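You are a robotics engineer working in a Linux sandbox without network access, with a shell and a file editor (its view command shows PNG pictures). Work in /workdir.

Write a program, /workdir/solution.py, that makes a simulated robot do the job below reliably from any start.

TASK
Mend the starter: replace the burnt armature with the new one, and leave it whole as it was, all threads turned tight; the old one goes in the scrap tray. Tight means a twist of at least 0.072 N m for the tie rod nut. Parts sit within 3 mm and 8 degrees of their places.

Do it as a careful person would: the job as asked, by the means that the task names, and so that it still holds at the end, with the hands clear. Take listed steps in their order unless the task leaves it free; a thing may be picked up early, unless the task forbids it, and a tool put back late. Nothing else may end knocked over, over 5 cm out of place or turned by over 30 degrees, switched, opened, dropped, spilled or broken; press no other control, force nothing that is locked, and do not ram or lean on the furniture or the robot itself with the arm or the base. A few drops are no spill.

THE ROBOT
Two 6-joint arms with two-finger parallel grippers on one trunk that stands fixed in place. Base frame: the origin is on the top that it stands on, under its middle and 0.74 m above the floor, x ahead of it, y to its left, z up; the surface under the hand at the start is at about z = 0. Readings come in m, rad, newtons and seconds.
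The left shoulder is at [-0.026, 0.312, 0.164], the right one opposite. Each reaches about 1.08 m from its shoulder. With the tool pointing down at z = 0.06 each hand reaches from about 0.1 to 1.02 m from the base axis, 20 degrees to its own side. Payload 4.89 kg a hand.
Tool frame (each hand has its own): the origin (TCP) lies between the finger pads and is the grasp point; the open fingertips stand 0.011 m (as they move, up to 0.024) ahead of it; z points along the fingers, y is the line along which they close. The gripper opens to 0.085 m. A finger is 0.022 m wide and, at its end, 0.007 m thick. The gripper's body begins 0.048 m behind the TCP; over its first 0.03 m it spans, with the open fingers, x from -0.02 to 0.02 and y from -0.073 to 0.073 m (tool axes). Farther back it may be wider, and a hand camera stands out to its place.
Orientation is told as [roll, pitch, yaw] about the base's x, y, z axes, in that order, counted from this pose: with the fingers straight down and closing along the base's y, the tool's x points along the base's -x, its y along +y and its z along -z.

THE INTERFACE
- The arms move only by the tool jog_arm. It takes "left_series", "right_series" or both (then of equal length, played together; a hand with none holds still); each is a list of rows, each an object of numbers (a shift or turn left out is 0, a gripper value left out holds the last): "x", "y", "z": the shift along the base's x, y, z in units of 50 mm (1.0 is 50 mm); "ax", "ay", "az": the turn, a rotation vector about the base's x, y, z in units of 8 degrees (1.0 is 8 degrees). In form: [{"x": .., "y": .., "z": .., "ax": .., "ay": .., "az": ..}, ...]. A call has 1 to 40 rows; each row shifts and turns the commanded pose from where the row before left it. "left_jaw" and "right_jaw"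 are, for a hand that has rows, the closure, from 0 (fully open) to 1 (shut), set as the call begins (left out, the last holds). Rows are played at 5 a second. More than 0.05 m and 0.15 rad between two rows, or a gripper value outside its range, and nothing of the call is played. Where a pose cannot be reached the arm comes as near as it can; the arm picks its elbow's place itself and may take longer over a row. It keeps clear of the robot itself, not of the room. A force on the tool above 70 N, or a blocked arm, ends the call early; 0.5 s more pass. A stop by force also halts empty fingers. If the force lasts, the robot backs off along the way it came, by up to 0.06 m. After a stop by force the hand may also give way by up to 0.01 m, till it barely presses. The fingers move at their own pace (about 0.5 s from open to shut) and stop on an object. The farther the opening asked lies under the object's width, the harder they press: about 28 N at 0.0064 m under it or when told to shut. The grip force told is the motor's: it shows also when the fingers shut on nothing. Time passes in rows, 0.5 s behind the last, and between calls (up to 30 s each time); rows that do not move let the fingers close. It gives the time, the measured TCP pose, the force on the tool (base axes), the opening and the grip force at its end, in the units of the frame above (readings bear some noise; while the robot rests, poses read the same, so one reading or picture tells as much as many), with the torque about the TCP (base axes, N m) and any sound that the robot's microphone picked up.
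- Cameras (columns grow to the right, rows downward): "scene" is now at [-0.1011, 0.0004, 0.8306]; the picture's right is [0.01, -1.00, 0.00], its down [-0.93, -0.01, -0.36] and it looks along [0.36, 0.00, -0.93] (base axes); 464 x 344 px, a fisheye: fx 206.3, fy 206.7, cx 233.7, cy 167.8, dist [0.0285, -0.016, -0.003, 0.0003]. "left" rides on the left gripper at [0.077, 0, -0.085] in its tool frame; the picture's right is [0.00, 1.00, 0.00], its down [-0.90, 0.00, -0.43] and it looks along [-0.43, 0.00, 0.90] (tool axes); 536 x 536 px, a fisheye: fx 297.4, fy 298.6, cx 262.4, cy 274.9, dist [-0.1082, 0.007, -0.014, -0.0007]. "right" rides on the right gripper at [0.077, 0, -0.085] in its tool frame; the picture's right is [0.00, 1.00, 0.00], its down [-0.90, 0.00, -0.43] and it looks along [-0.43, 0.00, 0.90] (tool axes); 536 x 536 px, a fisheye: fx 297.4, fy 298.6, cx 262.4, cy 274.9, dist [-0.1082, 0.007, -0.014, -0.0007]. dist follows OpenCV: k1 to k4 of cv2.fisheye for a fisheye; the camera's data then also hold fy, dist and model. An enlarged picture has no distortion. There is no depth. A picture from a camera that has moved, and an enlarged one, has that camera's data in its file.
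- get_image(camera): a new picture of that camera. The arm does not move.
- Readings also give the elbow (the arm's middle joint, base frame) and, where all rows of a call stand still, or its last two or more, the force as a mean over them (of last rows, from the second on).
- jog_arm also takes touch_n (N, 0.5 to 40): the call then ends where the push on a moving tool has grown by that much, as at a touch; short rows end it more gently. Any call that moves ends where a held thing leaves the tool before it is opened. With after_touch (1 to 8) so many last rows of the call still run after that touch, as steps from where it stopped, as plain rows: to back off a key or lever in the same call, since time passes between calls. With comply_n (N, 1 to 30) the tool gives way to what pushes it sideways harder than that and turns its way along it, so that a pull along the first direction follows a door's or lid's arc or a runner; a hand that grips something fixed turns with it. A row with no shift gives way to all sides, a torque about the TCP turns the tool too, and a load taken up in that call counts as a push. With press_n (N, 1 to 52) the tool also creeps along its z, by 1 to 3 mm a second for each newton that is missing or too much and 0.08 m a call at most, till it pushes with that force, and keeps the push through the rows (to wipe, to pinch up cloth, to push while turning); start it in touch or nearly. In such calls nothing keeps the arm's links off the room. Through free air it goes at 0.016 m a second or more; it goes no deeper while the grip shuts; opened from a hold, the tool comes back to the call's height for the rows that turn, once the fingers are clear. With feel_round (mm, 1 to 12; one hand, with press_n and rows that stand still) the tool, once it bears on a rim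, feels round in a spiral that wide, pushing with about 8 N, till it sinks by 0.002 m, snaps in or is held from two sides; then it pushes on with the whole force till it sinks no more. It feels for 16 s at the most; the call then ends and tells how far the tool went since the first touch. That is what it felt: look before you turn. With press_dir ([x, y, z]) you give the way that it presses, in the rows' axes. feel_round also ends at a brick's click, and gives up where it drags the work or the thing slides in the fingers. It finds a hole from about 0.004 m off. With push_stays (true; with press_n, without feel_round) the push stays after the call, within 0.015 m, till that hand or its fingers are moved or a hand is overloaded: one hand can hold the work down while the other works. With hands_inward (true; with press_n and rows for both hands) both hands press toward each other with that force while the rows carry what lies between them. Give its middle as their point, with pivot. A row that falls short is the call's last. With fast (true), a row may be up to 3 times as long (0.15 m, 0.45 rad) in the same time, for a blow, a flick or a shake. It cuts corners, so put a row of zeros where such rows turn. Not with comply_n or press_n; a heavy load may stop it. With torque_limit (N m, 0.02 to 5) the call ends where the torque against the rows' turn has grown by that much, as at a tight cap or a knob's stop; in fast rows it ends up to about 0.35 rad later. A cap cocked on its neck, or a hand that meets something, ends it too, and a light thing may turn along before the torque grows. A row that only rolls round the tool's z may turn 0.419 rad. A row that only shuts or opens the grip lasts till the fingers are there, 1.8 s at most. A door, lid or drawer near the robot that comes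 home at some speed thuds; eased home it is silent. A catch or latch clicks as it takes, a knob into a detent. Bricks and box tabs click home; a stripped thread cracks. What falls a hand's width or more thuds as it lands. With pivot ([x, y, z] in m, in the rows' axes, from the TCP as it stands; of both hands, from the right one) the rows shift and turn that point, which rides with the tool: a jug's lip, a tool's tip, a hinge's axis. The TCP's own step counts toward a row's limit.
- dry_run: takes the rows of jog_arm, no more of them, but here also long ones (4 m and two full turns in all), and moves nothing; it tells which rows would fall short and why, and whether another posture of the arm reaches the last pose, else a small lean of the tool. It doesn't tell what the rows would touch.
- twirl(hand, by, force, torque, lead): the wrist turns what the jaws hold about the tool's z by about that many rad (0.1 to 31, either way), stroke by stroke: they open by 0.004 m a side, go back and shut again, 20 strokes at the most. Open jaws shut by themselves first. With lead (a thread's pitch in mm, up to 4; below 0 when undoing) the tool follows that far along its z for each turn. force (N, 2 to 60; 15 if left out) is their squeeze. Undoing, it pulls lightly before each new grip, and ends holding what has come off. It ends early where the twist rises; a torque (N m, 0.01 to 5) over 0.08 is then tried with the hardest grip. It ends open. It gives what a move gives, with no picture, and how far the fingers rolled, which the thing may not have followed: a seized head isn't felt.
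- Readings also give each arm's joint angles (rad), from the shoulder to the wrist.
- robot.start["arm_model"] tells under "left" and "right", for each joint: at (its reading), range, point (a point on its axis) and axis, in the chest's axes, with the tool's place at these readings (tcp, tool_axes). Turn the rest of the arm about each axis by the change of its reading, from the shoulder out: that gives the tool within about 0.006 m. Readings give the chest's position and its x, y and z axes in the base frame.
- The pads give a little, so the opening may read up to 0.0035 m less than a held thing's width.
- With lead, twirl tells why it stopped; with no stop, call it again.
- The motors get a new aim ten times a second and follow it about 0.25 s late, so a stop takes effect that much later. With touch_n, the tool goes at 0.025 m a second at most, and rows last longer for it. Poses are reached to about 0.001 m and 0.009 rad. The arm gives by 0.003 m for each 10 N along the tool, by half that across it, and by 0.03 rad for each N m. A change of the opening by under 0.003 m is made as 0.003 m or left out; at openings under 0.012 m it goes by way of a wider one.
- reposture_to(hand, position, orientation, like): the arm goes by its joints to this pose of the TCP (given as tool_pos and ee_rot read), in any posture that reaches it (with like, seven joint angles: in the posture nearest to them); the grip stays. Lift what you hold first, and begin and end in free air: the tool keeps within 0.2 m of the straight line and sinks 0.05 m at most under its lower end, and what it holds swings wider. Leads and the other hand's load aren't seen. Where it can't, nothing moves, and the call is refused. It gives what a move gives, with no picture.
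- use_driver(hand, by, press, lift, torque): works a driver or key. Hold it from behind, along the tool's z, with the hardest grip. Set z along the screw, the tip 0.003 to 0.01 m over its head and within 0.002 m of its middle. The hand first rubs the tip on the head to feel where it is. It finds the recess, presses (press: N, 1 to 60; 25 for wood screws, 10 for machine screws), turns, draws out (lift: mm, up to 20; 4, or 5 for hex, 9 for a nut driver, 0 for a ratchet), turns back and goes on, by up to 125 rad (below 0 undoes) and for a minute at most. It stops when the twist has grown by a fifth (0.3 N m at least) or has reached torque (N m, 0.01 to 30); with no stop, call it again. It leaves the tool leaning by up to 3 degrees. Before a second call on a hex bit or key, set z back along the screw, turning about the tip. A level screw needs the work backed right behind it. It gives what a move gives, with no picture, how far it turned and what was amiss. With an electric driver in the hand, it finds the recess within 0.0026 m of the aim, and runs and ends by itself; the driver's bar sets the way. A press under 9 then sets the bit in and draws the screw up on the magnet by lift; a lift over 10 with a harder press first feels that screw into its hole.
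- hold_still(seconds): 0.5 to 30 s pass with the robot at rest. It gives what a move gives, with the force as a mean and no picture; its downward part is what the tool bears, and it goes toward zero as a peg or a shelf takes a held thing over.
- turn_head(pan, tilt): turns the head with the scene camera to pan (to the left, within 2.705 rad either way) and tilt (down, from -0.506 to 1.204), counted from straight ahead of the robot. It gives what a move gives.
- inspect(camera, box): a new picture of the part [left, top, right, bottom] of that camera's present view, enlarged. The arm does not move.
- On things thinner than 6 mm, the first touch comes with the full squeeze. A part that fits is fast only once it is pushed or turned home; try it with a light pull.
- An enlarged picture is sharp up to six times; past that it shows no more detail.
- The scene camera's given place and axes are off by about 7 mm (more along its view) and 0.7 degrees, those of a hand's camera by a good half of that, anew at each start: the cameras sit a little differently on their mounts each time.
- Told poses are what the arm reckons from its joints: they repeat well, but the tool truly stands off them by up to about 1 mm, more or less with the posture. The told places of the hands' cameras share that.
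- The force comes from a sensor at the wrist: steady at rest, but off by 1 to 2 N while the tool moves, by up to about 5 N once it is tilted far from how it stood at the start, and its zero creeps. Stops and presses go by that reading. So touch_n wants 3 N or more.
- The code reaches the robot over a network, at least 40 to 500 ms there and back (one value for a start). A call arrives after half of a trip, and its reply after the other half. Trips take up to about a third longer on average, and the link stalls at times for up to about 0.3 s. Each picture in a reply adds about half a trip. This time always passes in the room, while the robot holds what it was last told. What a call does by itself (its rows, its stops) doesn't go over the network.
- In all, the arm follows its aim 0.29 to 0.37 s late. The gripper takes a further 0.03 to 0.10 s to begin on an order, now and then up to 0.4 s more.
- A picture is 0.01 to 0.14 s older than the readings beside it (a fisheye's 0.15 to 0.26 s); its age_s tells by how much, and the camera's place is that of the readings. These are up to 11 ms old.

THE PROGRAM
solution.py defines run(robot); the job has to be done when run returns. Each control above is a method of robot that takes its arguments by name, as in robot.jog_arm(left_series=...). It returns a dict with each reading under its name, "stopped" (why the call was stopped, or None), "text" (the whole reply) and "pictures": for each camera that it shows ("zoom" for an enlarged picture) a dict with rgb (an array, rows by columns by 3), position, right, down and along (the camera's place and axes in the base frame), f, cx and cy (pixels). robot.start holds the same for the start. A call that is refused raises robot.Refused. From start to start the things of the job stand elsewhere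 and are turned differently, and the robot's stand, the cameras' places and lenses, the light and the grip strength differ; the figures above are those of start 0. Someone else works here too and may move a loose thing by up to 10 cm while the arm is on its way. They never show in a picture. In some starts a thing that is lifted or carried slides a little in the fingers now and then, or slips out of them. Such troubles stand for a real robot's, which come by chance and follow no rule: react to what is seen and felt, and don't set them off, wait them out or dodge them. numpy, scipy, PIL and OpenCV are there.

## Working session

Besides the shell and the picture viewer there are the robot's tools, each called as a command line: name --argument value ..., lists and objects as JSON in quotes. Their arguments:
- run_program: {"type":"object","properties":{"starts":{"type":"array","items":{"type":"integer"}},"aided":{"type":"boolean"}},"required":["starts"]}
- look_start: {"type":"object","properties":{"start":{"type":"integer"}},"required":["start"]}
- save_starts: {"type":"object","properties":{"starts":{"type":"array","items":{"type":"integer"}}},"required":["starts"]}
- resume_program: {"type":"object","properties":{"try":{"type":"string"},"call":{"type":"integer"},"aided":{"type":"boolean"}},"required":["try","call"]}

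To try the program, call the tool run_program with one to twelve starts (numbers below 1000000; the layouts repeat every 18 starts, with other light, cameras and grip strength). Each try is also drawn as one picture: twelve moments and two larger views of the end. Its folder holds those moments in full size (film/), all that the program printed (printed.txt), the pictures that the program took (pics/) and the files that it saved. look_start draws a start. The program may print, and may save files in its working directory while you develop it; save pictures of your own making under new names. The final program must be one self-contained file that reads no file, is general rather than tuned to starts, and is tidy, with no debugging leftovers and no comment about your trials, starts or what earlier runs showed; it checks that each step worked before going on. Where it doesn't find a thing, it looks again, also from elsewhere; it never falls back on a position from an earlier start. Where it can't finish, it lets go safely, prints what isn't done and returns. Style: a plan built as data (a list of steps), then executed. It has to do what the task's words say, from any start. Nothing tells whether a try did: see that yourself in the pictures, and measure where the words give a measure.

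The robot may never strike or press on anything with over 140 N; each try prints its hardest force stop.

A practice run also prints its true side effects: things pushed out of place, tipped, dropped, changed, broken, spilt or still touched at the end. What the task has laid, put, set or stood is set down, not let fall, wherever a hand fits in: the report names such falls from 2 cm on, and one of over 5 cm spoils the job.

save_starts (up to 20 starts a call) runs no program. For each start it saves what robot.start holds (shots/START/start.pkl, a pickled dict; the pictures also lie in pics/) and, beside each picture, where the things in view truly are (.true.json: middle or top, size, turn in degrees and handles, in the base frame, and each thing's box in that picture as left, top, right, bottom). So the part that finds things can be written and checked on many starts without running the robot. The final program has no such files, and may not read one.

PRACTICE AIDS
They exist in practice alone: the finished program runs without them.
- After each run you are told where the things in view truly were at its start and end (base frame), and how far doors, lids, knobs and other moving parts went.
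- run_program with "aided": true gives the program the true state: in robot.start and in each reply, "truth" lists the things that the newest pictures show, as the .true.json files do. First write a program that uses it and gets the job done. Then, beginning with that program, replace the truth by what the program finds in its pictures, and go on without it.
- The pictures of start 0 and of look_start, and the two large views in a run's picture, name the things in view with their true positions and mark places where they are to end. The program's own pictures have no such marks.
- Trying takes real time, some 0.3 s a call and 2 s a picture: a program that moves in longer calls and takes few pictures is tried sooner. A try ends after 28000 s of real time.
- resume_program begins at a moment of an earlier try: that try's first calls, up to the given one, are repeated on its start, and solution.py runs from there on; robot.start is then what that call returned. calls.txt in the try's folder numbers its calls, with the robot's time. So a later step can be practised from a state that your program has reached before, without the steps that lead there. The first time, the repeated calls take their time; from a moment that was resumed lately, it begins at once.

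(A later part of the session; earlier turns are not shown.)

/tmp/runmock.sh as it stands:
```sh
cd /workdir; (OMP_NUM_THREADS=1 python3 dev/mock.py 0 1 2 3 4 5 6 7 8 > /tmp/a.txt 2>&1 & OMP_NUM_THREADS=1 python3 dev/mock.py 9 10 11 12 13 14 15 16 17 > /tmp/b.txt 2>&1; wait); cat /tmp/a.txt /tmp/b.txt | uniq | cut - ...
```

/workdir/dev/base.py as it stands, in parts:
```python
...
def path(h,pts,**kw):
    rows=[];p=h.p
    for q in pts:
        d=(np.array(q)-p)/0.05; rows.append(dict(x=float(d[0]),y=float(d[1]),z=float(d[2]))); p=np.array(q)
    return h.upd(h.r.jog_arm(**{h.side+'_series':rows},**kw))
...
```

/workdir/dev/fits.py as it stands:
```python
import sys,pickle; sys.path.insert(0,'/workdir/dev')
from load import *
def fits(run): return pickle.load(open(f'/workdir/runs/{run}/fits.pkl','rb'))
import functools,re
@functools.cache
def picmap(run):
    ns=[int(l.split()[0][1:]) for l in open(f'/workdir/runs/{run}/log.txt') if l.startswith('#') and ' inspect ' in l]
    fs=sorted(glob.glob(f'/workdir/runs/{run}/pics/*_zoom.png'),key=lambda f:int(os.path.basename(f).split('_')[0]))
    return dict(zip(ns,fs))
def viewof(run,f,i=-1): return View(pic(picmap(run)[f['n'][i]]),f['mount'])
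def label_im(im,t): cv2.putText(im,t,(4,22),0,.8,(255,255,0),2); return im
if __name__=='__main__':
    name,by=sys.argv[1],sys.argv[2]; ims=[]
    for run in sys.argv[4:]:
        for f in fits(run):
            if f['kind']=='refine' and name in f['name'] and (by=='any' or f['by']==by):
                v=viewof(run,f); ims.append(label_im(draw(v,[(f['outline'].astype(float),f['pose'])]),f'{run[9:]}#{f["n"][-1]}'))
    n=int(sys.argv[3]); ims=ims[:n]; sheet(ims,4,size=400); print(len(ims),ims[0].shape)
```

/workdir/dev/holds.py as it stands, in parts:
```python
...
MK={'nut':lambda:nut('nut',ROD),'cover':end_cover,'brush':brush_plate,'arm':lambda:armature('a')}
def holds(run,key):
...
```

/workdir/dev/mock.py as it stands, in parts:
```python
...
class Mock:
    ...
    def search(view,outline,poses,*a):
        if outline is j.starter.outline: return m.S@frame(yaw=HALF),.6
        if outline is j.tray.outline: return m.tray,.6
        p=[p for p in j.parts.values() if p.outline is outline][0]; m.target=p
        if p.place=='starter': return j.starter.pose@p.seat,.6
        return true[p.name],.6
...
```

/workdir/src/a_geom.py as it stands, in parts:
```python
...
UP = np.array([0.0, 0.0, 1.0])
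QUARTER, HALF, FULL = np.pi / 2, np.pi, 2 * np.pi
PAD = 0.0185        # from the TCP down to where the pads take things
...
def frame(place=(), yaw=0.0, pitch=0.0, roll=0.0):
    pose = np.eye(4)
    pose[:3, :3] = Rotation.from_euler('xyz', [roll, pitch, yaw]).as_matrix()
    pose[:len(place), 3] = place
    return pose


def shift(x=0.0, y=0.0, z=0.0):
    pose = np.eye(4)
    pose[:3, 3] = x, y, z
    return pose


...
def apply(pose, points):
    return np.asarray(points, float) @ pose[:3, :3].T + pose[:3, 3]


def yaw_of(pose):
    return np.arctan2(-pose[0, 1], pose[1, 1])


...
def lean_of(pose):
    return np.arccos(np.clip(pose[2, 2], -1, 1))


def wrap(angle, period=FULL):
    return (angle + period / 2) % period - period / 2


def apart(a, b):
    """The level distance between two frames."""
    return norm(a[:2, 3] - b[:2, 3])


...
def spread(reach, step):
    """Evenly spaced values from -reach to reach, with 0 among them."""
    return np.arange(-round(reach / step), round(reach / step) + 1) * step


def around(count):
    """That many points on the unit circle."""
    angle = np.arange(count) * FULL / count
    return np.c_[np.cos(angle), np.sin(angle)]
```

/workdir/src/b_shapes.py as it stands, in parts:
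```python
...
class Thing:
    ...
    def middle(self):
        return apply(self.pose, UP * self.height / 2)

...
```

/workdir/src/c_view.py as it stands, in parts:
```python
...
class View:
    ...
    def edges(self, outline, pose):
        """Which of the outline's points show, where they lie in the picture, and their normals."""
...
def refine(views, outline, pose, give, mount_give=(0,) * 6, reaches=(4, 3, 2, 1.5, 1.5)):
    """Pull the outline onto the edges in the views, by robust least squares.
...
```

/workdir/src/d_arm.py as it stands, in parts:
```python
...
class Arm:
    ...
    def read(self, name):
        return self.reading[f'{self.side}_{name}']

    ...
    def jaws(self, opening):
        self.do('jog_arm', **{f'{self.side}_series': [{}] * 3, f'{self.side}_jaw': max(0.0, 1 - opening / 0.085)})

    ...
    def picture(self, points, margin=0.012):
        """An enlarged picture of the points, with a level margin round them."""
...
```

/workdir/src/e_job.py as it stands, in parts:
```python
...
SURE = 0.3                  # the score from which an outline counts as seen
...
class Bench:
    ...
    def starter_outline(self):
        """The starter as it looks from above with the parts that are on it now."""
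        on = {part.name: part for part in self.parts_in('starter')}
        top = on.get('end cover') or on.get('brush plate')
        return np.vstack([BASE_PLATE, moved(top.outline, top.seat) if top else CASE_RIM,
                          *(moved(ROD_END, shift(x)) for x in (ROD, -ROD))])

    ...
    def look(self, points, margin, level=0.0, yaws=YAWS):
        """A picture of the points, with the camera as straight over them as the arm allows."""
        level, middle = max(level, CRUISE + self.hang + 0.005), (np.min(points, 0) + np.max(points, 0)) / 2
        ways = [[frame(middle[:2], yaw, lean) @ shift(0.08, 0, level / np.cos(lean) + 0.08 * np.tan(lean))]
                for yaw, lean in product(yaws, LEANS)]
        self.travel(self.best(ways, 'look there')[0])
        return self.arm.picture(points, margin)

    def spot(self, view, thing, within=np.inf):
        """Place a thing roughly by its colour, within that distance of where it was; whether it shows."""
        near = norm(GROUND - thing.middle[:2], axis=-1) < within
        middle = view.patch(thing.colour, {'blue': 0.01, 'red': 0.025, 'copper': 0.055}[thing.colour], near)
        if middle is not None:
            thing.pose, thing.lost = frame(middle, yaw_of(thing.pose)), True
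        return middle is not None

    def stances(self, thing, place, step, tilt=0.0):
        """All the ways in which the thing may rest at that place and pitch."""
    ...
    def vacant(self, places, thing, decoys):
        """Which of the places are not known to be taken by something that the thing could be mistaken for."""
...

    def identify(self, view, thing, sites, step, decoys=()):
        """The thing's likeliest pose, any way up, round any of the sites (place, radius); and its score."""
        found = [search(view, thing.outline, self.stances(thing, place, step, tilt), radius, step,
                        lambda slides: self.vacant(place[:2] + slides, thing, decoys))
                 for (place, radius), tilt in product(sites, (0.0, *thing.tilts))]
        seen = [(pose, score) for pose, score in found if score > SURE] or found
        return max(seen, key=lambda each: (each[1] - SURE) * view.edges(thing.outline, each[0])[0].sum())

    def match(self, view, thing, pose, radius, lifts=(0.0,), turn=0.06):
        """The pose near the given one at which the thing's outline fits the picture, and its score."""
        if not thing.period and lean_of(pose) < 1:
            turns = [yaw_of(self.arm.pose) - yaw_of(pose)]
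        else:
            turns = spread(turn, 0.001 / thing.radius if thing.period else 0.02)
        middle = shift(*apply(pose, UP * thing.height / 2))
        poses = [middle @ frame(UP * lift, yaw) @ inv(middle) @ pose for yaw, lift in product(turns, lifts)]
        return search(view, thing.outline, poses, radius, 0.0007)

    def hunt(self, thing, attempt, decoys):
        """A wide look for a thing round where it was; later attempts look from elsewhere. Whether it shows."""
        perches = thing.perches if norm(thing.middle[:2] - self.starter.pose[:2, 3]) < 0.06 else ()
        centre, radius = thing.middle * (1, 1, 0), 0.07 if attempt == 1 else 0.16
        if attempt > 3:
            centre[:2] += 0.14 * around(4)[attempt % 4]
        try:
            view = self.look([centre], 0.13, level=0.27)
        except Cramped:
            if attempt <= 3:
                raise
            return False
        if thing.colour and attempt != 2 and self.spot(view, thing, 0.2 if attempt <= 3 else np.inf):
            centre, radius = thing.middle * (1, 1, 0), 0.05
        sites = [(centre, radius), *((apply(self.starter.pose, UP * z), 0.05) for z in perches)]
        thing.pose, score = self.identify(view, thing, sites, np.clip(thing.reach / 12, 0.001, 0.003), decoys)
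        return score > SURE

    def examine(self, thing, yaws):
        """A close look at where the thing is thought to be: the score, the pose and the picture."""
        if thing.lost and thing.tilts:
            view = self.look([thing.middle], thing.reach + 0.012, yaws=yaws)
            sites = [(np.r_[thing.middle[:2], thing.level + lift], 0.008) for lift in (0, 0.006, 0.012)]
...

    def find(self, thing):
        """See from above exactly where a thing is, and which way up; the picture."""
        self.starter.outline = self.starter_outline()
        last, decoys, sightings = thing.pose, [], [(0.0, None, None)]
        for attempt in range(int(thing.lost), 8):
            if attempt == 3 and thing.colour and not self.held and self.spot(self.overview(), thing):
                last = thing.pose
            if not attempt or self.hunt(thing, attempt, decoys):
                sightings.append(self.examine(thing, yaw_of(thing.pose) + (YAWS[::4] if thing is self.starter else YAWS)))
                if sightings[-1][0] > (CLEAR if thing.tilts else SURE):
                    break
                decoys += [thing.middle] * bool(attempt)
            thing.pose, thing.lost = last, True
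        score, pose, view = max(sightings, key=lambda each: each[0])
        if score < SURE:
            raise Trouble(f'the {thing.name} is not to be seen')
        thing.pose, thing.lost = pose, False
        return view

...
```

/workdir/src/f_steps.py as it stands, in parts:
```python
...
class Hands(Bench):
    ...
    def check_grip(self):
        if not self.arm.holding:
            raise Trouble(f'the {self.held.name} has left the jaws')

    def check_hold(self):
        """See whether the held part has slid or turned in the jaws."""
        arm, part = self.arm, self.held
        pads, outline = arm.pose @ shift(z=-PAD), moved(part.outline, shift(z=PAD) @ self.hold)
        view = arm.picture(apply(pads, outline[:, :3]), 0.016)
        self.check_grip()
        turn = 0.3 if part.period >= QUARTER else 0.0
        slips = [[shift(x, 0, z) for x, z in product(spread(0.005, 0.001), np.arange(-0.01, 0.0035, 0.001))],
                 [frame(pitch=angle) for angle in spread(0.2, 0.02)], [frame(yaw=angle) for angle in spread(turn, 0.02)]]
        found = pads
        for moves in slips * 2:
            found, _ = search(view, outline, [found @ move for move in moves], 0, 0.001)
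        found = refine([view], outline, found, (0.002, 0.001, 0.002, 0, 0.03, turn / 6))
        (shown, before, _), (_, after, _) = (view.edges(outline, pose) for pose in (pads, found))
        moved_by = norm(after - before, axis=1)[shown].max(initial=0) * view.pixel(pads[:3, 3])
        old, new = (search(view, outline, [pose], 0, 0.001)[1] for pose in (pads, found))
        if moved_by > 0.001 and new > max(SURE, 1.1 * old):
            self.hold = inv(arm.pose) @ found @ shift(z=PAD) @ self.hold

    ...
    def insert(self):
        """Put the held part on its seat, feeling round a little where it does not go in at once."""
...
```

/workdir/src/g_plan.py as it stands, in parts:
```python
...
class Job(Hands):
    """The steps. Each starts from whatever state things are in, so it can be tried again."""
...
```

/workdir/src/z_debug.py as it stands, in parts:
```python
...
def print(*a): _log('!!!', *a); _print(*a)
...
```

```bash
cd /workdir; time UPSET=1 bash /tmp/runmock.sh | sed 's/np.float64//g; s/array//g' | cut -c1-260
```

```text
0 OK left real sim 1834 cpu 21 lean 65 tray room 20.0 lean 30-0 newMl newTl bruTl endMl endTl firMl firTl firTl secTl secTl  {('fit', 'new armature'): ('left', (-0.014), ([0.26, 0.  , 0.07])), ('fit', 'brush plate'): ('left', (-0.002), ([ 0.34, -0.08,  0.02]))
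1 OK left real sim 1813 cpu 22 lean 65 tray room 20.0 lean 30-0 newMl newTl bruMl bruTl endTl firMl firTl firTl secTl secTl  {('fit', 'new armature'): ('left', (-0.014), ([ 0.09, -0.22,  0.07]))}
2 OK left real sim 1807 cpu 20 lean 65 tray room 20.0 lean 30-0 newMl newTl bruMl bruTl endMl endTl firTl firTl secTl secTl  {('fit', 'new armature'): ('left', (-0.013), ([ 0.29, -0.01,  0.06])), ('run_down', 'first nut'): ('left', (-0.007), ([ 0.34, -0.12,  0
3 OK left real sim 1872 cpu 21 lean 65 tray room 20.0 lean 30-0 newTl bruMl bruTl endMl endTl firMl firTl firTl secMl secTl secTl  {('fit', 'new armature'): ('left', (-0.015), ([ 0.26, -0.08,  0.07]))}
4 OK left real sim 1881 cpu 35 lean 65 tray room 17.7 lean 42-24 bruMl bruTl endMl endTl firMl firTl firTl secTl secTl  {('fit', 'brush plate'): ('left', (-0.002), ([ 0.08, -0.17,  0.02]))}
5 OK right real sim 1968 cpu 24 lean 65 tray room 20.0 lean 30-0 newMr newTr bruMr bruTr endMr endTr firMr firTr firTr secMr secTr secTr ['starter motor leaflet'] {('fit', 'new armature'): ('right', (-0.014), ([ 0.17, -0.13,  0.07]))}
6 OK left real sim 1815 cpu 20 lean 65 tray room 20.0 lean 30-0 newTl bruTl endMl endTl firMl firTl firTl secMl secTl secTl  {('fit', 'new armature'): ('left', (-0.015), ([ 0.29, -0.1 ,  0.07]))}
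7 OK left real sim 1756 cpu 16 lean 65 tray room 20.0 lean 30-0 newMl newTl bruTl endMl endTl firTl firTl secTl secTl  {('fit', 'new armature'): ('left', (-0.014), ([ 0.07, -0.18,  0.07])), ('fit', 'brush plate'): ('left', (-0.003), ([ 0.14, -0.09,  0.02])), (
8 OK left real sim 1773 cpu 17 lean 65 tray room 20.0 lean 30-0 newTl bruMl bruTl endTl firMl firTl firTl secTl secTl  {('fit', 'new armature'): ('left', (-0.014), ([ 0.35, -0.14,  0.07])), ('fit', 'end cover'): ('left', (-0.004), ([ 0.17, -0.17,  0.1 ]))}
9 OK left real sim 1715 cpu 16 lean 65 tray room 20.0 lean 30-0 newMl newTl bruTl endTl firTl firTl secTl secTl ['scrap tray'] {('fit', 'new armature'): ('left', (-0.014), ([ 0.09, -0.22,  0.07])), ('fit', 'brush plate'): ('left', (-0.002), ([ 0.27, -0.08,  0.
10 OK left real sim 1994 cpu 37 lean 65 tray room 20.0 lean 42-24 newMl newTl bruMl bruTl endMl endTl firTl firMl firTl secTl secTl  {('fit', 'new armature'): ('left', (-0.013), ([ 0.06, -0.17,  0.06])), ('run_down', 'first nut'): ('left', (-0.004), ([ 0.27, -
11 OK left real sim 1970 cpu 90 lean 65 tray room 11.5 lean 42-24 newTl bruMl bruTl endMl endTl firTl firMl firTl secMl secTl secTl  {('fit', 'new armature'): ('left', (-0.015), ([ 0.16, -0.15,  0.07])), ('fit', 'brush plate'): ('left', -1.0, ([ 0.26, -0.12,  
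12 OK left real sim 1747 cpu 18 lean 65 tray room 20.0 lean 30-0 newTl bruMl bruTl endMl endTl firTl firTl secTl secTl  {('fit', 'new armature'): ('left', (-0.014), ([ 0.12, -0.18,  0.07])), ('run_down', 'first nut'): ('left', (-0.013), ([ 0.27, -0.13,  0.05])
13 OK left synth sim 1765 cpu 23 lean 65 tray room 20.0 lean 30-0 newTl bruMl bruTl endTl firMl firTl firTl secTl secTl  {('fit', 'new armature'): ('left', (-0.014), ([ 0.37, -0.09,  0.07]))}
14 OK left synth sim 1877 cpu 20 lean 65 tray room 20.0 lean 30-0 newMl newTl bruMl bruTl endMl endTl firMl firTl firTl secTl secTl  {('fit', 'new armature'): ('left', (-0.014), ([ 0.21, -0.17,  0.07]))}
15 OK left real sim 1944 cpu 21 lean 65 tray room 20.0 lean 30-12 newMl newTl bruMl bruTl endMl endTl firTl firTl secTl secTl  {('fit', 'new armature'): ('left', (-0.014), ([ 0.1 , -0.13,  0.07])), ('fit', 'brush plate'): ('left', (-0.019), ([ 0.1 , -0.14,  0.
16 OK right real sim 1858 cpu 30 lean 65 tray room 20.0 lean 30-0 newMr newTr bruMr bruTr endMr endTr firTr firTr secTr secTr ['starter motor leaflet'] {('fit', 'new armature'): ('right', (-0.015), ([ 0.28, -0.27,  0.07])), ('fit', 'brush plate'): ('right', (0
17 OK left synth sim 1690 cpu 14 lean 65 tray room 20.0 lean 30-0 newTl bruTl endMl endTl firTl firTl secTl secTl  {('fit', 'new armature'): ('left', (-0.014), ([ 0.37, -0.26,  0.07])), ('fit', 'brush plate'): ('left', (-0.002), ([ 0.21, -0.05,  0.02])), ('run
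real	4m30.026s
user	7m44.032s
sys	0m0.323s
```

```bash
cd /workdir; cat > dev/offline.py <<'E'
# offline checks of the seeing code on recorded pictures
import sys,time; sys.path.insert(0,'/workdir/dev')
from fits import *
import load as L, mock
from holds import holds,MK
def job(hand):
    j=Job(mock.Mock(0)); j.arm=j.arms[0]; j.leaflets=np.zeros((0,2)); j.arm.reading=dict(j.arm.reading)
    j.arm.reading['left_tool_pos']=hand[:3,3]; j.arm.reading['left_ee_rot']=Rotation.from_matrix(hand[:3,:3]).as_euler('xyz')
    j.arm.reading['left_gripper_force']=20; j.arm.reading['left_grip_width']=.02
    return j
def P(p): return '[%.1f %.1f %.1f y%.1f l%.1f]'%(*1e3*p[:3,3],np.degrees(yaw_of(p)),np.degrees(lean_of(p)))
what=sys.argv[1]
for run in sys.argv[2:]:
    out=[]
    if what=='hold':
        for key in MK:
            for n,v,hand,by in holds(run,key):
                j=job(hand); p=j.held=MK[key](); j.hold=old=shift(z=-PAD-p.grip); j.arm.picture=lambda *a:v
                j.check_hold(); out.append('.' if j.hold is old else ' %s#%d%s '%(key,n,P(shift(z=PAD)@j.hold@shift(z=p.grip))))
            out.append('|')
    if what in('decoy','seat'):
        steps=[f for f in fits(run) if f['kind']=='refine' and f['name']=='starter' and f['by']=='find']
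        Ls={len(job(np.eye(4)).starter_outline()):'cover'}
        j=job(np.eye(4)); j.parts['end cover'].place='loose'; Ls[len(j.starter_outline())]='ring'; j.parts['brush plate'].place='loose'; Ls[len(j.starter_outline())]='case'
        cnt={}
        for f in steps:
            top=Ls.get(len(f['outline']),'cover' if len(f['outline'])>1000 and False else None)
            if top is None:
                zs=f['outline'][:,2]; top='cover' if np.any(abs(zs-.132)<1e-4) else 'ring' if np.any(abs(zs-.105)<1e-4) else 'case'
            cnt[top]=cnt.get(top,0)+1
            if cnt[top]>(3 if top=='case' else 2): continue
            v=viewof(run,f); j=job(f['hand']); j.starter.pose=f['pose']
            if what=='seat':
                if top=='case': continue
                p=j.parts['end cover' if top=='cover' else 'brush plate']; seat=f['pose']@p.seat
                q,s=j.match(v,p,seat,.006,turn=QUARTER/2); out.append(' %s %.2f d%.1f y%.1f;'%(top,s,1e3*apart(q,seat),np.degrees(wrap(yaw_of(q)-yaw_of(seat)))))
            else:
                for name in {'case':('brush plate','new armature'),'ring':('end cover',),'cover':('first nut',)}[top]:
                    p=j.parts[name]; p.place='loose'
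                    q,s=j.identify(v,p,[(apply(f['pose'],UP*z),.05) for z in p.perches],np.clip(p.reach/12,.001,.003))
                    p.pose=q; q,_=j.identify(v,p,[(np.r_[p.middle[:2],p.level+z],.008) for z in (0,.006,.012)],.0012); q,s2=j.match(v,p,q,.008,turn=min(.05+.004/p.radius,.55))
                    out.append(' %s:%.2f/%.2f d%.0f l%.0f'%(name[:5],s,s2,1e3*apart(q,f['pose']),np.degrees(lean_of(q))))
    if what=='hunt':
        F=fits(run)
        for i,f in enumerate(F):
            if f['kind']=='search' and f['by']=='hunt' and f['name']!='scrap tray':
                g=[x for x in F[i:] if x['kind']=='refine' and x['name']==f['name']]
                if not g: continue
                v=viewof(run,f); j=job(g[0]['hand']); p=j.parts[f['name']]; true=apply(g[0]['pose'],UP*p.height/2)
                j.arm.reading['left_ee_rot']=[0,0,np.arctan2(v.told[0,0],-v.told[1,0])]
                for r in (.07,.16):
                    t=time.time(); p.pose,s=j.identify(v,p,[(true*(1,1,0)+(.02,.03,0),r)],np.clip(p.reach/12,.001,.003))
                    out.append(' %s r%.0f %.2f d%.0f l%.0f/%.0f %.0fs;'%(p.name[:5],r*100,s,1e3*norm((p.middle-true)[:2]),np.degrees(lean_of(p.pose)),np.degrees(lean_of(g[0]['pose'])),time.time()-t))
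    print(run[4:],''.join(out),flush=True)
E
R=$(ls runs | grep ^016); export OMP_NUM_THREADS=1; (python3 dev/offline.py hold $R > /tmp/1.txt 2>&1; python3 dev/offline.py seat $R >> /tmp/1.txt 2>&1; python3 dev/offline.py decoy $R >> /tmp/1.txt 2>&1) & python3 dev/offline.py hunt $R 012_start8 > /tmp/2.txt 2>&1; wait; cat /tmp/1.txt /tmp/2.txt | cut -c1-420
```

```text
start10 ....... nut#517[-2.0 -0.1 0.9 y0.0 l1.4] |....| brush#227[-0.8 0.3 -0.3 y-0.3 l1.5]  brush#235[-1.0 0.4 0.2 y0.2 l0.1]  brush#359[-0.1 0.2 1.8 y0.4 l0.2]  brush#368[-0.3 -0.2 1.5 y-0.1 l1.3] |. arm#326[1.2 -0.2 1.7 y0.0 l0.1]  arm#334[0.4 -0.3 2.3 y0.0 l0.3] |
start15 . nut#100[1.7 0.1 -4.0 y0.0 l5.2]  nut#166[4.1 0.1 -4.0 y0.0 l3.4] |.. cover#418[-0.4 -0.1 2.3 y-0.2 l2.0]  cover#426[-0.3 0.2 2.6 y-0.3 l7.8]  cover#533[-0.4 -0.1 -0.3 y0.4 l2.6]  cover#535[-0.4 -0.1 -0.1 y0.4 l2.5]  cover#561[-1.4 -0.0 -8.2 y-0.4 l0.2]  cover#569[-1.7 -0.0 -8.0 y-0.4 l0.1]  cover#581[-1.9 0.2 -10.1 y0.7 l8.0]  cover#588[-1.9 0.1 -10.1 y0.7 l7.9]  cover#616[-1.6 -0.1 -6.1 y-0.4 l3.5]  cover#
start18 .. nut#160[6.5 0.2 -7.7 y0.0 l5.8] .. nut#578[3.9 0.0 -2.7 y-0.0 l4.4]  nut#586[1.1 -0.1 1.1 y-0.0 l5.9] |....|.. brush#421[0.7 0.1 1.5 y0.7 l0.6]  brush#429[0.5 -0.1 1.5 y1.1 l1.6] |.....|
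start22 .... nut#494[-3.6 -0.1 3.6 y0.0 l4.6] ...|. cover#188[0.3 -0.0 -0.9 y-4.4 l0.3] . cover#420[0.7 -0.2 -1.6 y-2.4 l0.7] |. brush#378[0.1 0.4 1.6 y-0.2 l0.7]  brush#386[-0.3 0.1 1.6 y-0.4 l0.3] |...|
start23  nut#87[1.8 0.1 -1.7 y-0.0 l3.8]  nut#95[2.0 0.2 -2.0 y-0.0 l4.4]  nut#152[2.7 0.2 -1.5 y-0.0 l3.3] . nut#569[2.0 0.0 -3.9 y-0.0 l2.3]  nut#577[-1.9 0.0 0.8 y0.0 l1.2]  nut#655[6.9 -0.0 -12.2 y0.0 l3.9]  nut#663[6.9 0.1 -12.3 y0.0 l2.5]  nut#669[3.0 -0.1 -7.1 y0.0 l1.2]  nut#696[4.9 0.1 -5.1 y0.0 l2.3] .|... cover#444[0.1 0.5 -1.0 y-10.2 l0.6]  cover#512[0.3 0.2 -1.5 y-10.2 l0.2]  cover#515[0.2 0.7 -1.4 y-10.
start26 . nut#101[2.3 -0.1 -2.2 y0.0 l7.9]  nut#164[1.9 -0.0 -1.2 y0.0 l2.6]  nut#172[7.9 0.2 -10.3 y0.0 l5.9]  nut#671[3.3 -0.1 -3.2 y0.0 l5.7]  nut#679[4.4 0.2 -5.8 y0.0 l6.8]  nut#769[9.8 0.1 -12.5 y-0.0 l3.4] .| cover#197[2.8 -0.0 -1.0 y0.3 l0.8]  cover#205[1.2 0.2 0.2 y-0.2 l0.0] ..|....|. arm#519[-5.6 -0.0 1.6 y0.0 l1.2]  arm#550[-0.7 0.3 3.7 y0.0 l0.6]  arm#558[0.9 -0.1 1.5 y0.0 l0.3] |
start29 . nut#96[4.1 -0.2 -6.3 y-0.0 l1.6]  nut#165[3.1 0.1 -3.3 y0.0 l3.6]  nut#173[1.1 0.1 0.0 y-0.0 l3.9]  nut#435[4.2 -0.1 -6.9 y0.0 l2.4] . nut#508[4.8 -0.2 -2.7 y-0.0 l0.9]  nut#516[2.3 0.1 1.0 y0.0 l5.5]  nut#598[-1.1 0.1 4.8 y0.0 l2.5]  nut#600[8.3 -0.1 -6.4 y0.0 l2.4]  nut#620[-2.1 0.1 4.1 y0.0 l1.0]  nut#628[-2.0 0.3 3.9 y0.0 l3.3] |. cover#213[-0.5 -0.5 -0.2 y4.7 l0.1]  cover#400[-0.9 -0.9 -0.2 y-0.6 l0.1]
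start34 .. nut#159[-0.3 0.3 1.4 y-0.0 l3.3] . nut#500[-1.0 -0.0 -1.0 y-0.0 l11.4] . nut#593[-0.1 -0.2 2.0 y-0.0 l1.4]  nut#601[1.9 -0.0 -1.0 y0.0 l3.6] |....|.. brush#372[0.7 -0.1 0.9 y-0.8 l1.6]  brush#381[1.3 -0.1 -0.1 y0.6 l1.1] |...|
start10  cover 0.56 d0.7 y0.0; cover 0.52 d1.4 y0.0; ring 0.79 d0.7 y0.0; ring 0.77 d1.0 y0.0;
start15  cover 0.60 d0.0 y0.0; cover 0.57 d0.0 y0.0; ring 0.81 d0.7 y0.0; ring 0.81 d0.0 y0.0;
start18  cover 0.52 d0.7 y0.0; cover 0.52 d0.0 y0.0; ring 0.76 d0.7 y0.0; ring 0.79 d0.0 y0.0;
start22  cover 0.55 d0.7 y0.0; cover 0.53 d0.0 y0.0; ring 0.78 d0.7 y0.0; ring 0.81 d0.7 y0.0;
start23  cover 0.54 d0.7 y0.0; cover 0.51 d0.7 y0.0; ring 0.73 d0.0 y0.0; ring 0.75 d0.7 y0.0;
start26  cover 0.55 d0.0 y0.0; cover 0.54 d0.7 y0.0; ring 0.77 d0.0 y0.0; ring 0.79 d0.0 y0.0;
start29  cover 0.59 d0.0 y0.0; cover 0.58 d0.0 y0.0; ring 0.82 d0.7 y0.0; ring 0.84 d0.0 y0.0;
start34  cover 0.55 d0.0 y0.0; cover 0.51 d0.0 y0.0; ring 0.83 d0.0 y0.0; ring 0.83 d0.0 y0.0;
start10  first:0.72/0.67 d38 l0 first:0.69/0.69 d38 l180 end c:0.53/0.30 d0 l180 brush:0.63/0.44 d1 l0 new a:0.37/0.32 d26 l90 brush:0.58/0.47 d1 l0 new a:0.41/0.31 d28 l90 brush:0.68/0.49 d1 l0 new a:0.36/0.35 d26 l90 end c:0.56/0.31 d1 l180
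start15  first:0.74/0.71 d39 l0 first:0.70/0.72 d39 l0 end c:0.53/0.31 d1 l180 brush:0.61/0.44 d1 l0 new a:0.41/0.33 d26 l90 brush:0.57/0.37 d1 l0 new a:0.43/0.29 d27 l90 brush:0.58/0.43 d3 l0 new a:0.34/0.28 d27 l90 end c:0.52/0.30 d3 l180
start18  first:0.66/0.62 d39 l0 first:0.66/0.70 d40 l0 end c:0.58/0.30 d2 l180 brush:0.61/0.48 d1 l0 new a:0.37/0.33 d26 l90 brush:0.60/0.46 d1 l0 new a:0.42/0.30 d27 l90 brush:0.60/0.46 d1 l0 new a:0.43/0.31 d27 l90 end c:0.60/0.29 d1 l180
start22  first:0.69/0.64 d39 l0 first:0.70/0.71 d40 l0 end c:0.55/0.31 d1 l180 brush:0.61/0.43 d1 l0 new a:0.43/0.36 d25 l90 brush:0.54/0.36 d2 l0 new a:0.42/0.41 d27 l90 brush:0.65/0.48 d1 l0 new a:0.42/0.36 d25 l90 end c:0.55/0.31 d1 l180
start23  first:0.67/0.62 d39 l0 first:0.71/0.72 d40 l0 end c:0.51/0.30 d8 l180 brush:0.64/0.48 d1 l0 new a:0.36/0.30 d25 l90 brush:0.63/0.51 d0 l0 new a:0.44/0.35 d27 l90 brush:0.69/0.50 d1 l0 new a:0.36/0.29 d24 l90 end c:0.49/0.30 d8 l180
start26  first:0.61/0.53 d39 l0 first:0.69/0.69 d40 l0 end c:0.57/0.32 d1 l180 brush:0.61/0.46 d1 l0 new a:0.38/0.32 d87 l90 brush:0.63/0.53 d1 l0 new a:0.45/0.37 d27 l90 brush:0.63/0.52 d1 l0 new a:0.44/0.37 d27 l90 end c:0.59/0.34 d11 l180
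start29  first:0.75/0.69 d39 l0 first:0.70/0.72 d40 l0 end c:0.54/0.31 d1 l180 brush:0.61/0.42 d1 l0 new a:0.41/0.32 d29 l90 brush:0.59/0.50 d1 l0 new a:0.40/0.41 d27 l90 brush:0.58/0.44 d4 l0 new a:0.34/0.24 d107 l90 end c:0.55/0.31 d2 l180
start34  first:0.74/0.68 d39 l0 first:0.74/0.80 d39 l0 end c:0.50/0.30 d6 l180 brush:0.61/0.46 d1 l0 new a:0.37/0.36 d26 l90 brush:0.62/0.49 d1 l0 new a:0.49/0.39 d29 l90 brush:0.55/0.42 d2 l0 new a:0.35/0.39 d25 l90 end c:0.51/0.31 d6 l180
start10  new a r7 0.38 d4 l0/0 1s; new a r16 0.40 d130 l90/0 3s;
start15  end c r7 0.55 d1 l180/0 1s; end c r16 0.68 d107 l180/0 5s; end c r7 0.51 d4 l180/0 1s; end c r16 0.68 d109 l180/0 5s; end c r7 0.36 d25 l180/0 1s; end c r16 0.44 d115 l180/0 5s; end c r7 0.51 d1 l180/0 1s; end c r16 0.70 d104 l180/0 5s; end c r7 0.59 d3 l180/0 1s; end c r16 0.58 d3 l180/0 5s; new a r7 0.58 d2 l0/0 1s; new a r16 0.58 d2 l0/0 3s; end c r7 0.50 d3 l180/0 1s; end c r16 0.53 d172 l180/0 5s;
start18  new a r7 0.59 d3 l0/0 0s; new a r16 0.59 d3 l0/0 2s; new a r7 0.39 d85 l90/0 1s; new a r16 0.39 d85 l90/0 3s; new a r7 0.49 d89 l0/0 1s; new a r16 0.49 d89 l0/0 3s;
start22  end c r7 0.55 d2 l180/0 1s; end c r16 0.63 d187 l180/0 5s; new a r7 0.40 d6 l0/0 1s; new a r16 0.44 d123 l90/0 3s; brush r7 0.57 d1 l0/0 1s; brush r16 0.59 d1 l0/0 3s;
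start23  new a r7 0.46 d6 l90/90 1s; new a r16 0.46 d6 l90/90 3s; new a r7 0.49 d48 l90/0 1s; new a r16 0.52 d103 l90/0 3s; new a r7 0.52 d2 l0/0 1s; new a r16 0.52 d2 l0/0 3s;
start26  new a r7 0.47 d70 l0/90 1s; new a r16 0.47 d70 l0/90 3s; new a r7 0.60 d88 l0/90 1s; new a r16 0.60 d88 l0/90 3s; new a r7 0.72 d93 l0/90 1s; new a r16 0.72 d93 l0/90 3s; new a r7 0.49 d1 l90/90 1s; new a r16 0.56 d181 l0/90 3s; new a r7 0.48 d92 l0/90 1s; new a r16 0.48 d92 l0/90 3s; new a r7 0.34 d1 l90/90 1s; new a r16 0.39 d86 l0/90 3s; new a r7 0.46 d1 l90/90 1s; new a r16 0.46 d1 l90/90 3s; new a r7 0.
start29  new a r7 0.60 d1 l0/0 1s; new a r16 0.60 d1 l0/0 3s;
start34  new a r7 0.67 d1 l0/0 1s; new a r16 0.67 d1 l0/0 3s;
start8  new a r7 0.61 d94 l0/90 1s; new a r16 0.61 d94 l0/90 3s; new a r7 0.77 d1 l0/0 1s; new a r16 0.77 d1 l0/0 3s;
```

```bash
cd /workdir; python3 - <<'E'
import re,glob,collections
S=collections.defaultdict(list)
for f in glob.glob('runs/016*/log.txt'):
    L=open(f).read().split('\n')
    for l in L:
        m=re.match(r'   search (.*) r8 .* l([\d.]+)\] score ([\d.]+)',l)
        if m: S[m[1].replace('first ','').replace('second ','')+(' L' if float(m[2])>45 else '')].append(float(m[3]))
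for k,v in S.items(): v=sorted(v); print(k,len(v),v[:8],v[len(v)//2],v[-1])
def sub(f,a,b):
    s=open(f).read(); assert s.count(a)==1,(f,a,s.count(a)); open(f,'w').write(s.replace(a,b))
f='src/e_job.py'
s=open(f).read(); a=s.index('    def identify'); b=s.index('    def match'); c=s.index('    def hunt'); d=s.index('    def find')
s=s[:a]+s[b:c]+'''    def identify(self, view, thing, sites, step, decoys=()):
        """The thing's likeliest pose, any way up, round any of the sites (place, radius); and its score."""
        found = []
        for (place, radius), tilt in product(sites, (0.0, *thing.tilts)):
            pose, score = search(view, thing.outline, self.stances(thing, place, step, tilt), radius, step,
                                 lambda slides: self.vacant(place[:2] + slides, thing, decoys))
            if score > SURE:
                found.append(self.match(view, thing, pose, step, spread(0.003 * bool(thing.tilts), 0.003)))
        return max(found, default=(thing.pose, 0.0),
                   key=lambda each: (each[1] - 0.8 * SURE) * np.sqrt(view.edges(thing.outline, each[0])[0].sum()))

    def hunt(self, thing, attempt, decoys):
        """A wide look for a thing round where it was; later attempts look from elsewhere. Whether it shows."""
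        perches = thing.perches if norm(thing.middle[:2] - self.starter.pose[:2, 3]) < 0.06 else ()
        centre = thing.middle[:2] + 0.14 * around(4)[attempt % 4] * (attempt > 3)
        try:
            view = self.look([(*centre, 0)], 0.13, level=0.27)
        except Cramped:
            if attempt <= 3:
                raise
            return False
        places = [centre] if attempt == 1 else [centre, *(centre + 0.115 * around(6))]
        if thing.colour and attempt != 2 and self.spot(view, thing, 0.2 if attempt <= 3 else np.inf):
            places = [thing.middle[:2]]
        sites = [(np.r_[place, 0], 0.07) for place in places] + [(apply(self.starter.pose, UP * z), 0.05) for z in perches]
        thing.pose, score = self.identify(view, thing, sites, np.clip(thing.reach / 20, 0.001, 0.003), decoys)
        return score > SURE

    def examine(self, thing, yaws):
        """A close look at where the thing is thought to be: the score, the pose and the picture."""
        if thing.lost and thing.tilts:
            view = self.look([thing.middle], thing.reach + 0.012, yaws=yaws)
            sites = [(np.r_[thing.middle[:2], thing.level + lift], 0.008) for lift in (0.003, 0.01)]
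            pose, score = self.identify(view, thing, sites, 0.001)
        else:
            view = self.look(thing.points, 0.016, yaws=yaws)
            pose, score = self.match(view, thing, thing.pose, 0.008, turn=min(0.05 + 0.004 / thing.radius, 0.55))
        level = (0, 0.002, 0.002, 0.05, 0, 0) if replace(thing, pose=pose).lying else (0.002, 0.002, 0, 0, 0, 0.05)
        return score, refine([view], thing.outline, pose, level), view

'''+s[d:]
open(f,'w').write(s)
sub('src/f_steps.py','''        """See whether the held part has slid or turned in the jaws."""
        arm, part = self.arm, self.held
''','''        """See whether the held part has slid or turned in the jaws; too little of a nut shows there to tell."""
        arm, part = self.arm, self.held
        if part.threaded:
            return self.check_grip()
''')
sub('src/f_steps.py','moved_by > 0.001 and','moved_by > 0.0015 and')
f='dev/offline.py'; s=open(f).read(); a=s.index("    if what=='hunt'"); b=s.index("    print(run[4:]")
s=s[:a]+'''    if what in('hunt','close'):
        LOG=open(f'/workdir/runs/{run}/log.txt').read(); done=set()
        for f in fits(run):
            if not(f['kind']=='search' and f['by']=='hunt' if what=='hunt' else f['kind']=='refine' and f['by']=='find') or f['name'] in('scrap tray','starter'): continue
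            n=f['n'][0]; v=viewof(run,f)
            if v.picture['f']<200 or n in done: continue
            done.add(n); j=job(np.eye(4)); p=j.parts[f['name']]
            j.arm.reading['left_ee_rot']=[0,0,np.arctan2(v.told[0,0],-v.told[1,0])]
            upto=LOG[:LOG.index(f'#{n+1} t')] if f'#{n+1} t' in LOG else LOG
            def true(name):
                m=re.findall(name+r' \\[([-\\d.]+), ([-\\d.]+)\\] y([-\\d.]+) l(\\d+)',upto); return m and np.array(m[-1],float)
            t=true('tie rod nut' if 'nut' in p.name else p.name)
            if not len(t): continue
            if 'nut' in p.name and what=='close': t[:2]=f['pose'][:2,3]
            for o in j.parts.values():
                if o is not p and not o.threaded and len(true(o.name)): o.pose=frame(true(o.name)[:2]); o.place='loose'
            c=t[:2]+(.02,.03); t0=time.time()
            if what=='hunt': p.pose,s=j.identify(v,p,[(np.r_[q,0],.07) for q in (c,*(c+.115*around(6)))],np.clip(p.reach/20,.001,.003))
            else: p.pose,s=j.identify(v,p,[(np.r_[t[:2],z],.008) for z in (.003,.01)],.001)
            d=1e3*norm(p.middle[:2]-t[:2]); ok=d<6 and abs(np.degrees(lean_of(p.pose))-t[3])<30
            out.append(' %s %.2f%s'%(p.name[:3],s,'' if ok else '[#%d d%.0f l%.0f/%.0f]'%(n,d,np.degrees(lean_of(p.pose)),t[3]))+(' %.0fs'%(time.time()-t0) if what=='hunt' else '' if abs(p.level)<.004 else '^%.0f'%(1e3*p.level)))
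'''+s[b:]
open(f,'w').write(s)
E
R=$(ls runs | grep ^016); export OMP_NUM_THREADS=1; (python3 dev/offline.py close $R 012_start8 > /tmp/1.txt 2>&1) & python3 dev/offline.py hunt $R 012_start8 012_start0 > /tmp/2.txt 2>&1; wait; cat /tmp/1.txt /tmp/2.txt | cut -c1-420
```

```text
starter 187 [0.57, 0.57, 0.57, 0.58, 0.58, 0.58, 0.58, 0.58] 0.64 0.89
nut 36 [0.53, 0.57, 0.62, 0.63, 0.64, 0.67, 0.7, 0.71] 0.75 0.81
end cover 31 [0.01, 0.06, 0.15, 0.17, 0.26, 0.28, 0.28, 0.37] 0.4 0.83
brush plate 19 [0.19, 0.33, 0.78, 0.78, 0.78, 0.79, 0.79, 0.8] 0.82 0.87
scrap tray 16 [0.61, 0.62, 0.63, 0.64, 0.64, 0.64, 0.65, 0.66] 0.67 0.76
new armature 9 [0.32, 0.35, 0.38, 0.45, 0.5, 0.54, 0.55, 0.55] 0.5 0.62
new armature L 10 [0.13, 0.13, 0.19, 0.32, 0.47, 0.56, 0.57, 0.62] 0.56 0.68
start10  fir 0.74^7 sec 0.77^7 end 0.00[#213 d461 l0/0] bru 0.00[#249 d462 l0/1] new 0.00[#312 d461 l0/0] bru 0.00[#345 d462 l0/1] end 0.00[#379 d461 l0/0] fir 0.74^7 sec 0.78^7
start15  fir 0.66 sec 0.62 end 0.00[#250 d280 l0/180] bru 0.00[#289 d462 l0/1] new 0.00[#337 d461 l0/1] bru 0.00[#374 d462 l0/1] end 0.00[#404 d280 l0/180] end 0.00[#545 d280 l0/180] end 0.00[#602 d280 l0/180] end 0.00[#635 d280 l0/180] end 0.00[#684 d280 l0/180] end 0.00[#734 d280 l0/180] end 0.00[#771 d280 l0/180] end 0.61
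start18  fir 0.76^10 sec 0.72 end 0.00[#213 d424 l0/0] bru 0.00[#243 d425 l0/0] new 0.00[#308 d425 l0/0] new 0.00[#374 d425 l0/0] bru 0.00[#407 d425 l0/0] end 0.00[#441 d424 l0/0] fir 0.80^13 sec 0.78^10
start22  fir 0.74 sec 0.74 end 0.00[#208 d460 l0/0] bru 0.00[#239 d461 l0/0] new 0.00[#301 d460 l0/0] bru 0.00[#334 d461 l0/0] bru 0.00[#363 d461 l0/0] end 0.00[#399 d460 l0/0] fir 0.78 sec 0.78
start23  fir 0.72 sec 0.75 end 0.00[#208 d522 l0/0] bru 0.00[#244 d522 l0/0] new 0.00[#294 d522 l0/0] new 0.00[#331 d522 l0/0] bru 0.00[#366 d522 l0/0] bru 0.00[#385 d522 l0/0] end 0.00[#424 d522 l0/0] end 0.00[#524 d522 l0/0] fir 0.72 sec 0.77^7 sec 0.73^7
start26  fir 0.81 sec 0.58 end 0.00[#216 d454 l0/0] bru 0.00[#254 d454 l0/0] new 0.00[#304 d455 l0/0] new 0.00[#326 d455 l0/0] new 0.00[#354 d455 l0/0] new 0.00[#379 d455 l0/0] new 0.00[#426 d455 l0/0] new 0.00[#492 d455 l0/0] new 0.00[#533 d455 l0/0] bru 0.00[#569 d454 l0/0] end 0.00[#603 d454 l0/0] fir 0.62[#652 d0 l180/0] sec 0.68^7
start29  fir 0.66^7 sec 0.72 end 0.00[#227 d462 l0/0] bru 0.00[#260 d463 l0/0] new 0.00[#314 d463 l0/0] bru 0.00[#350 d463 l0/0] end 0.00[#387 d462 l0/0] fir 0.78 sec 0.75 sec 0.72
start34  fir 0.75 sec 0.76[#182 d0 l180/0] end 0.00[#219 d530 l0/2] bru 0.00[#259 d531 l0/0] new 0.00[#321 d531 l0/0] bru 0.00[#355 d531 l0/0] end 0.00[#394 d530 l0/2] fir 0.74 fir 0.75 fir 0.76 fir 0.76^7 fir 0.75 sec 0.72
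start8  fir 0.72 sec 0.70 end 0.77 bru 0.88 new 0.58 new 0.51 bru 0.81 end 0.75 fir 0.73 sec 0.77
start10 
start15 
start18 
start22 
start23 
start26 
start29 
start34 
start8 
start0 
```

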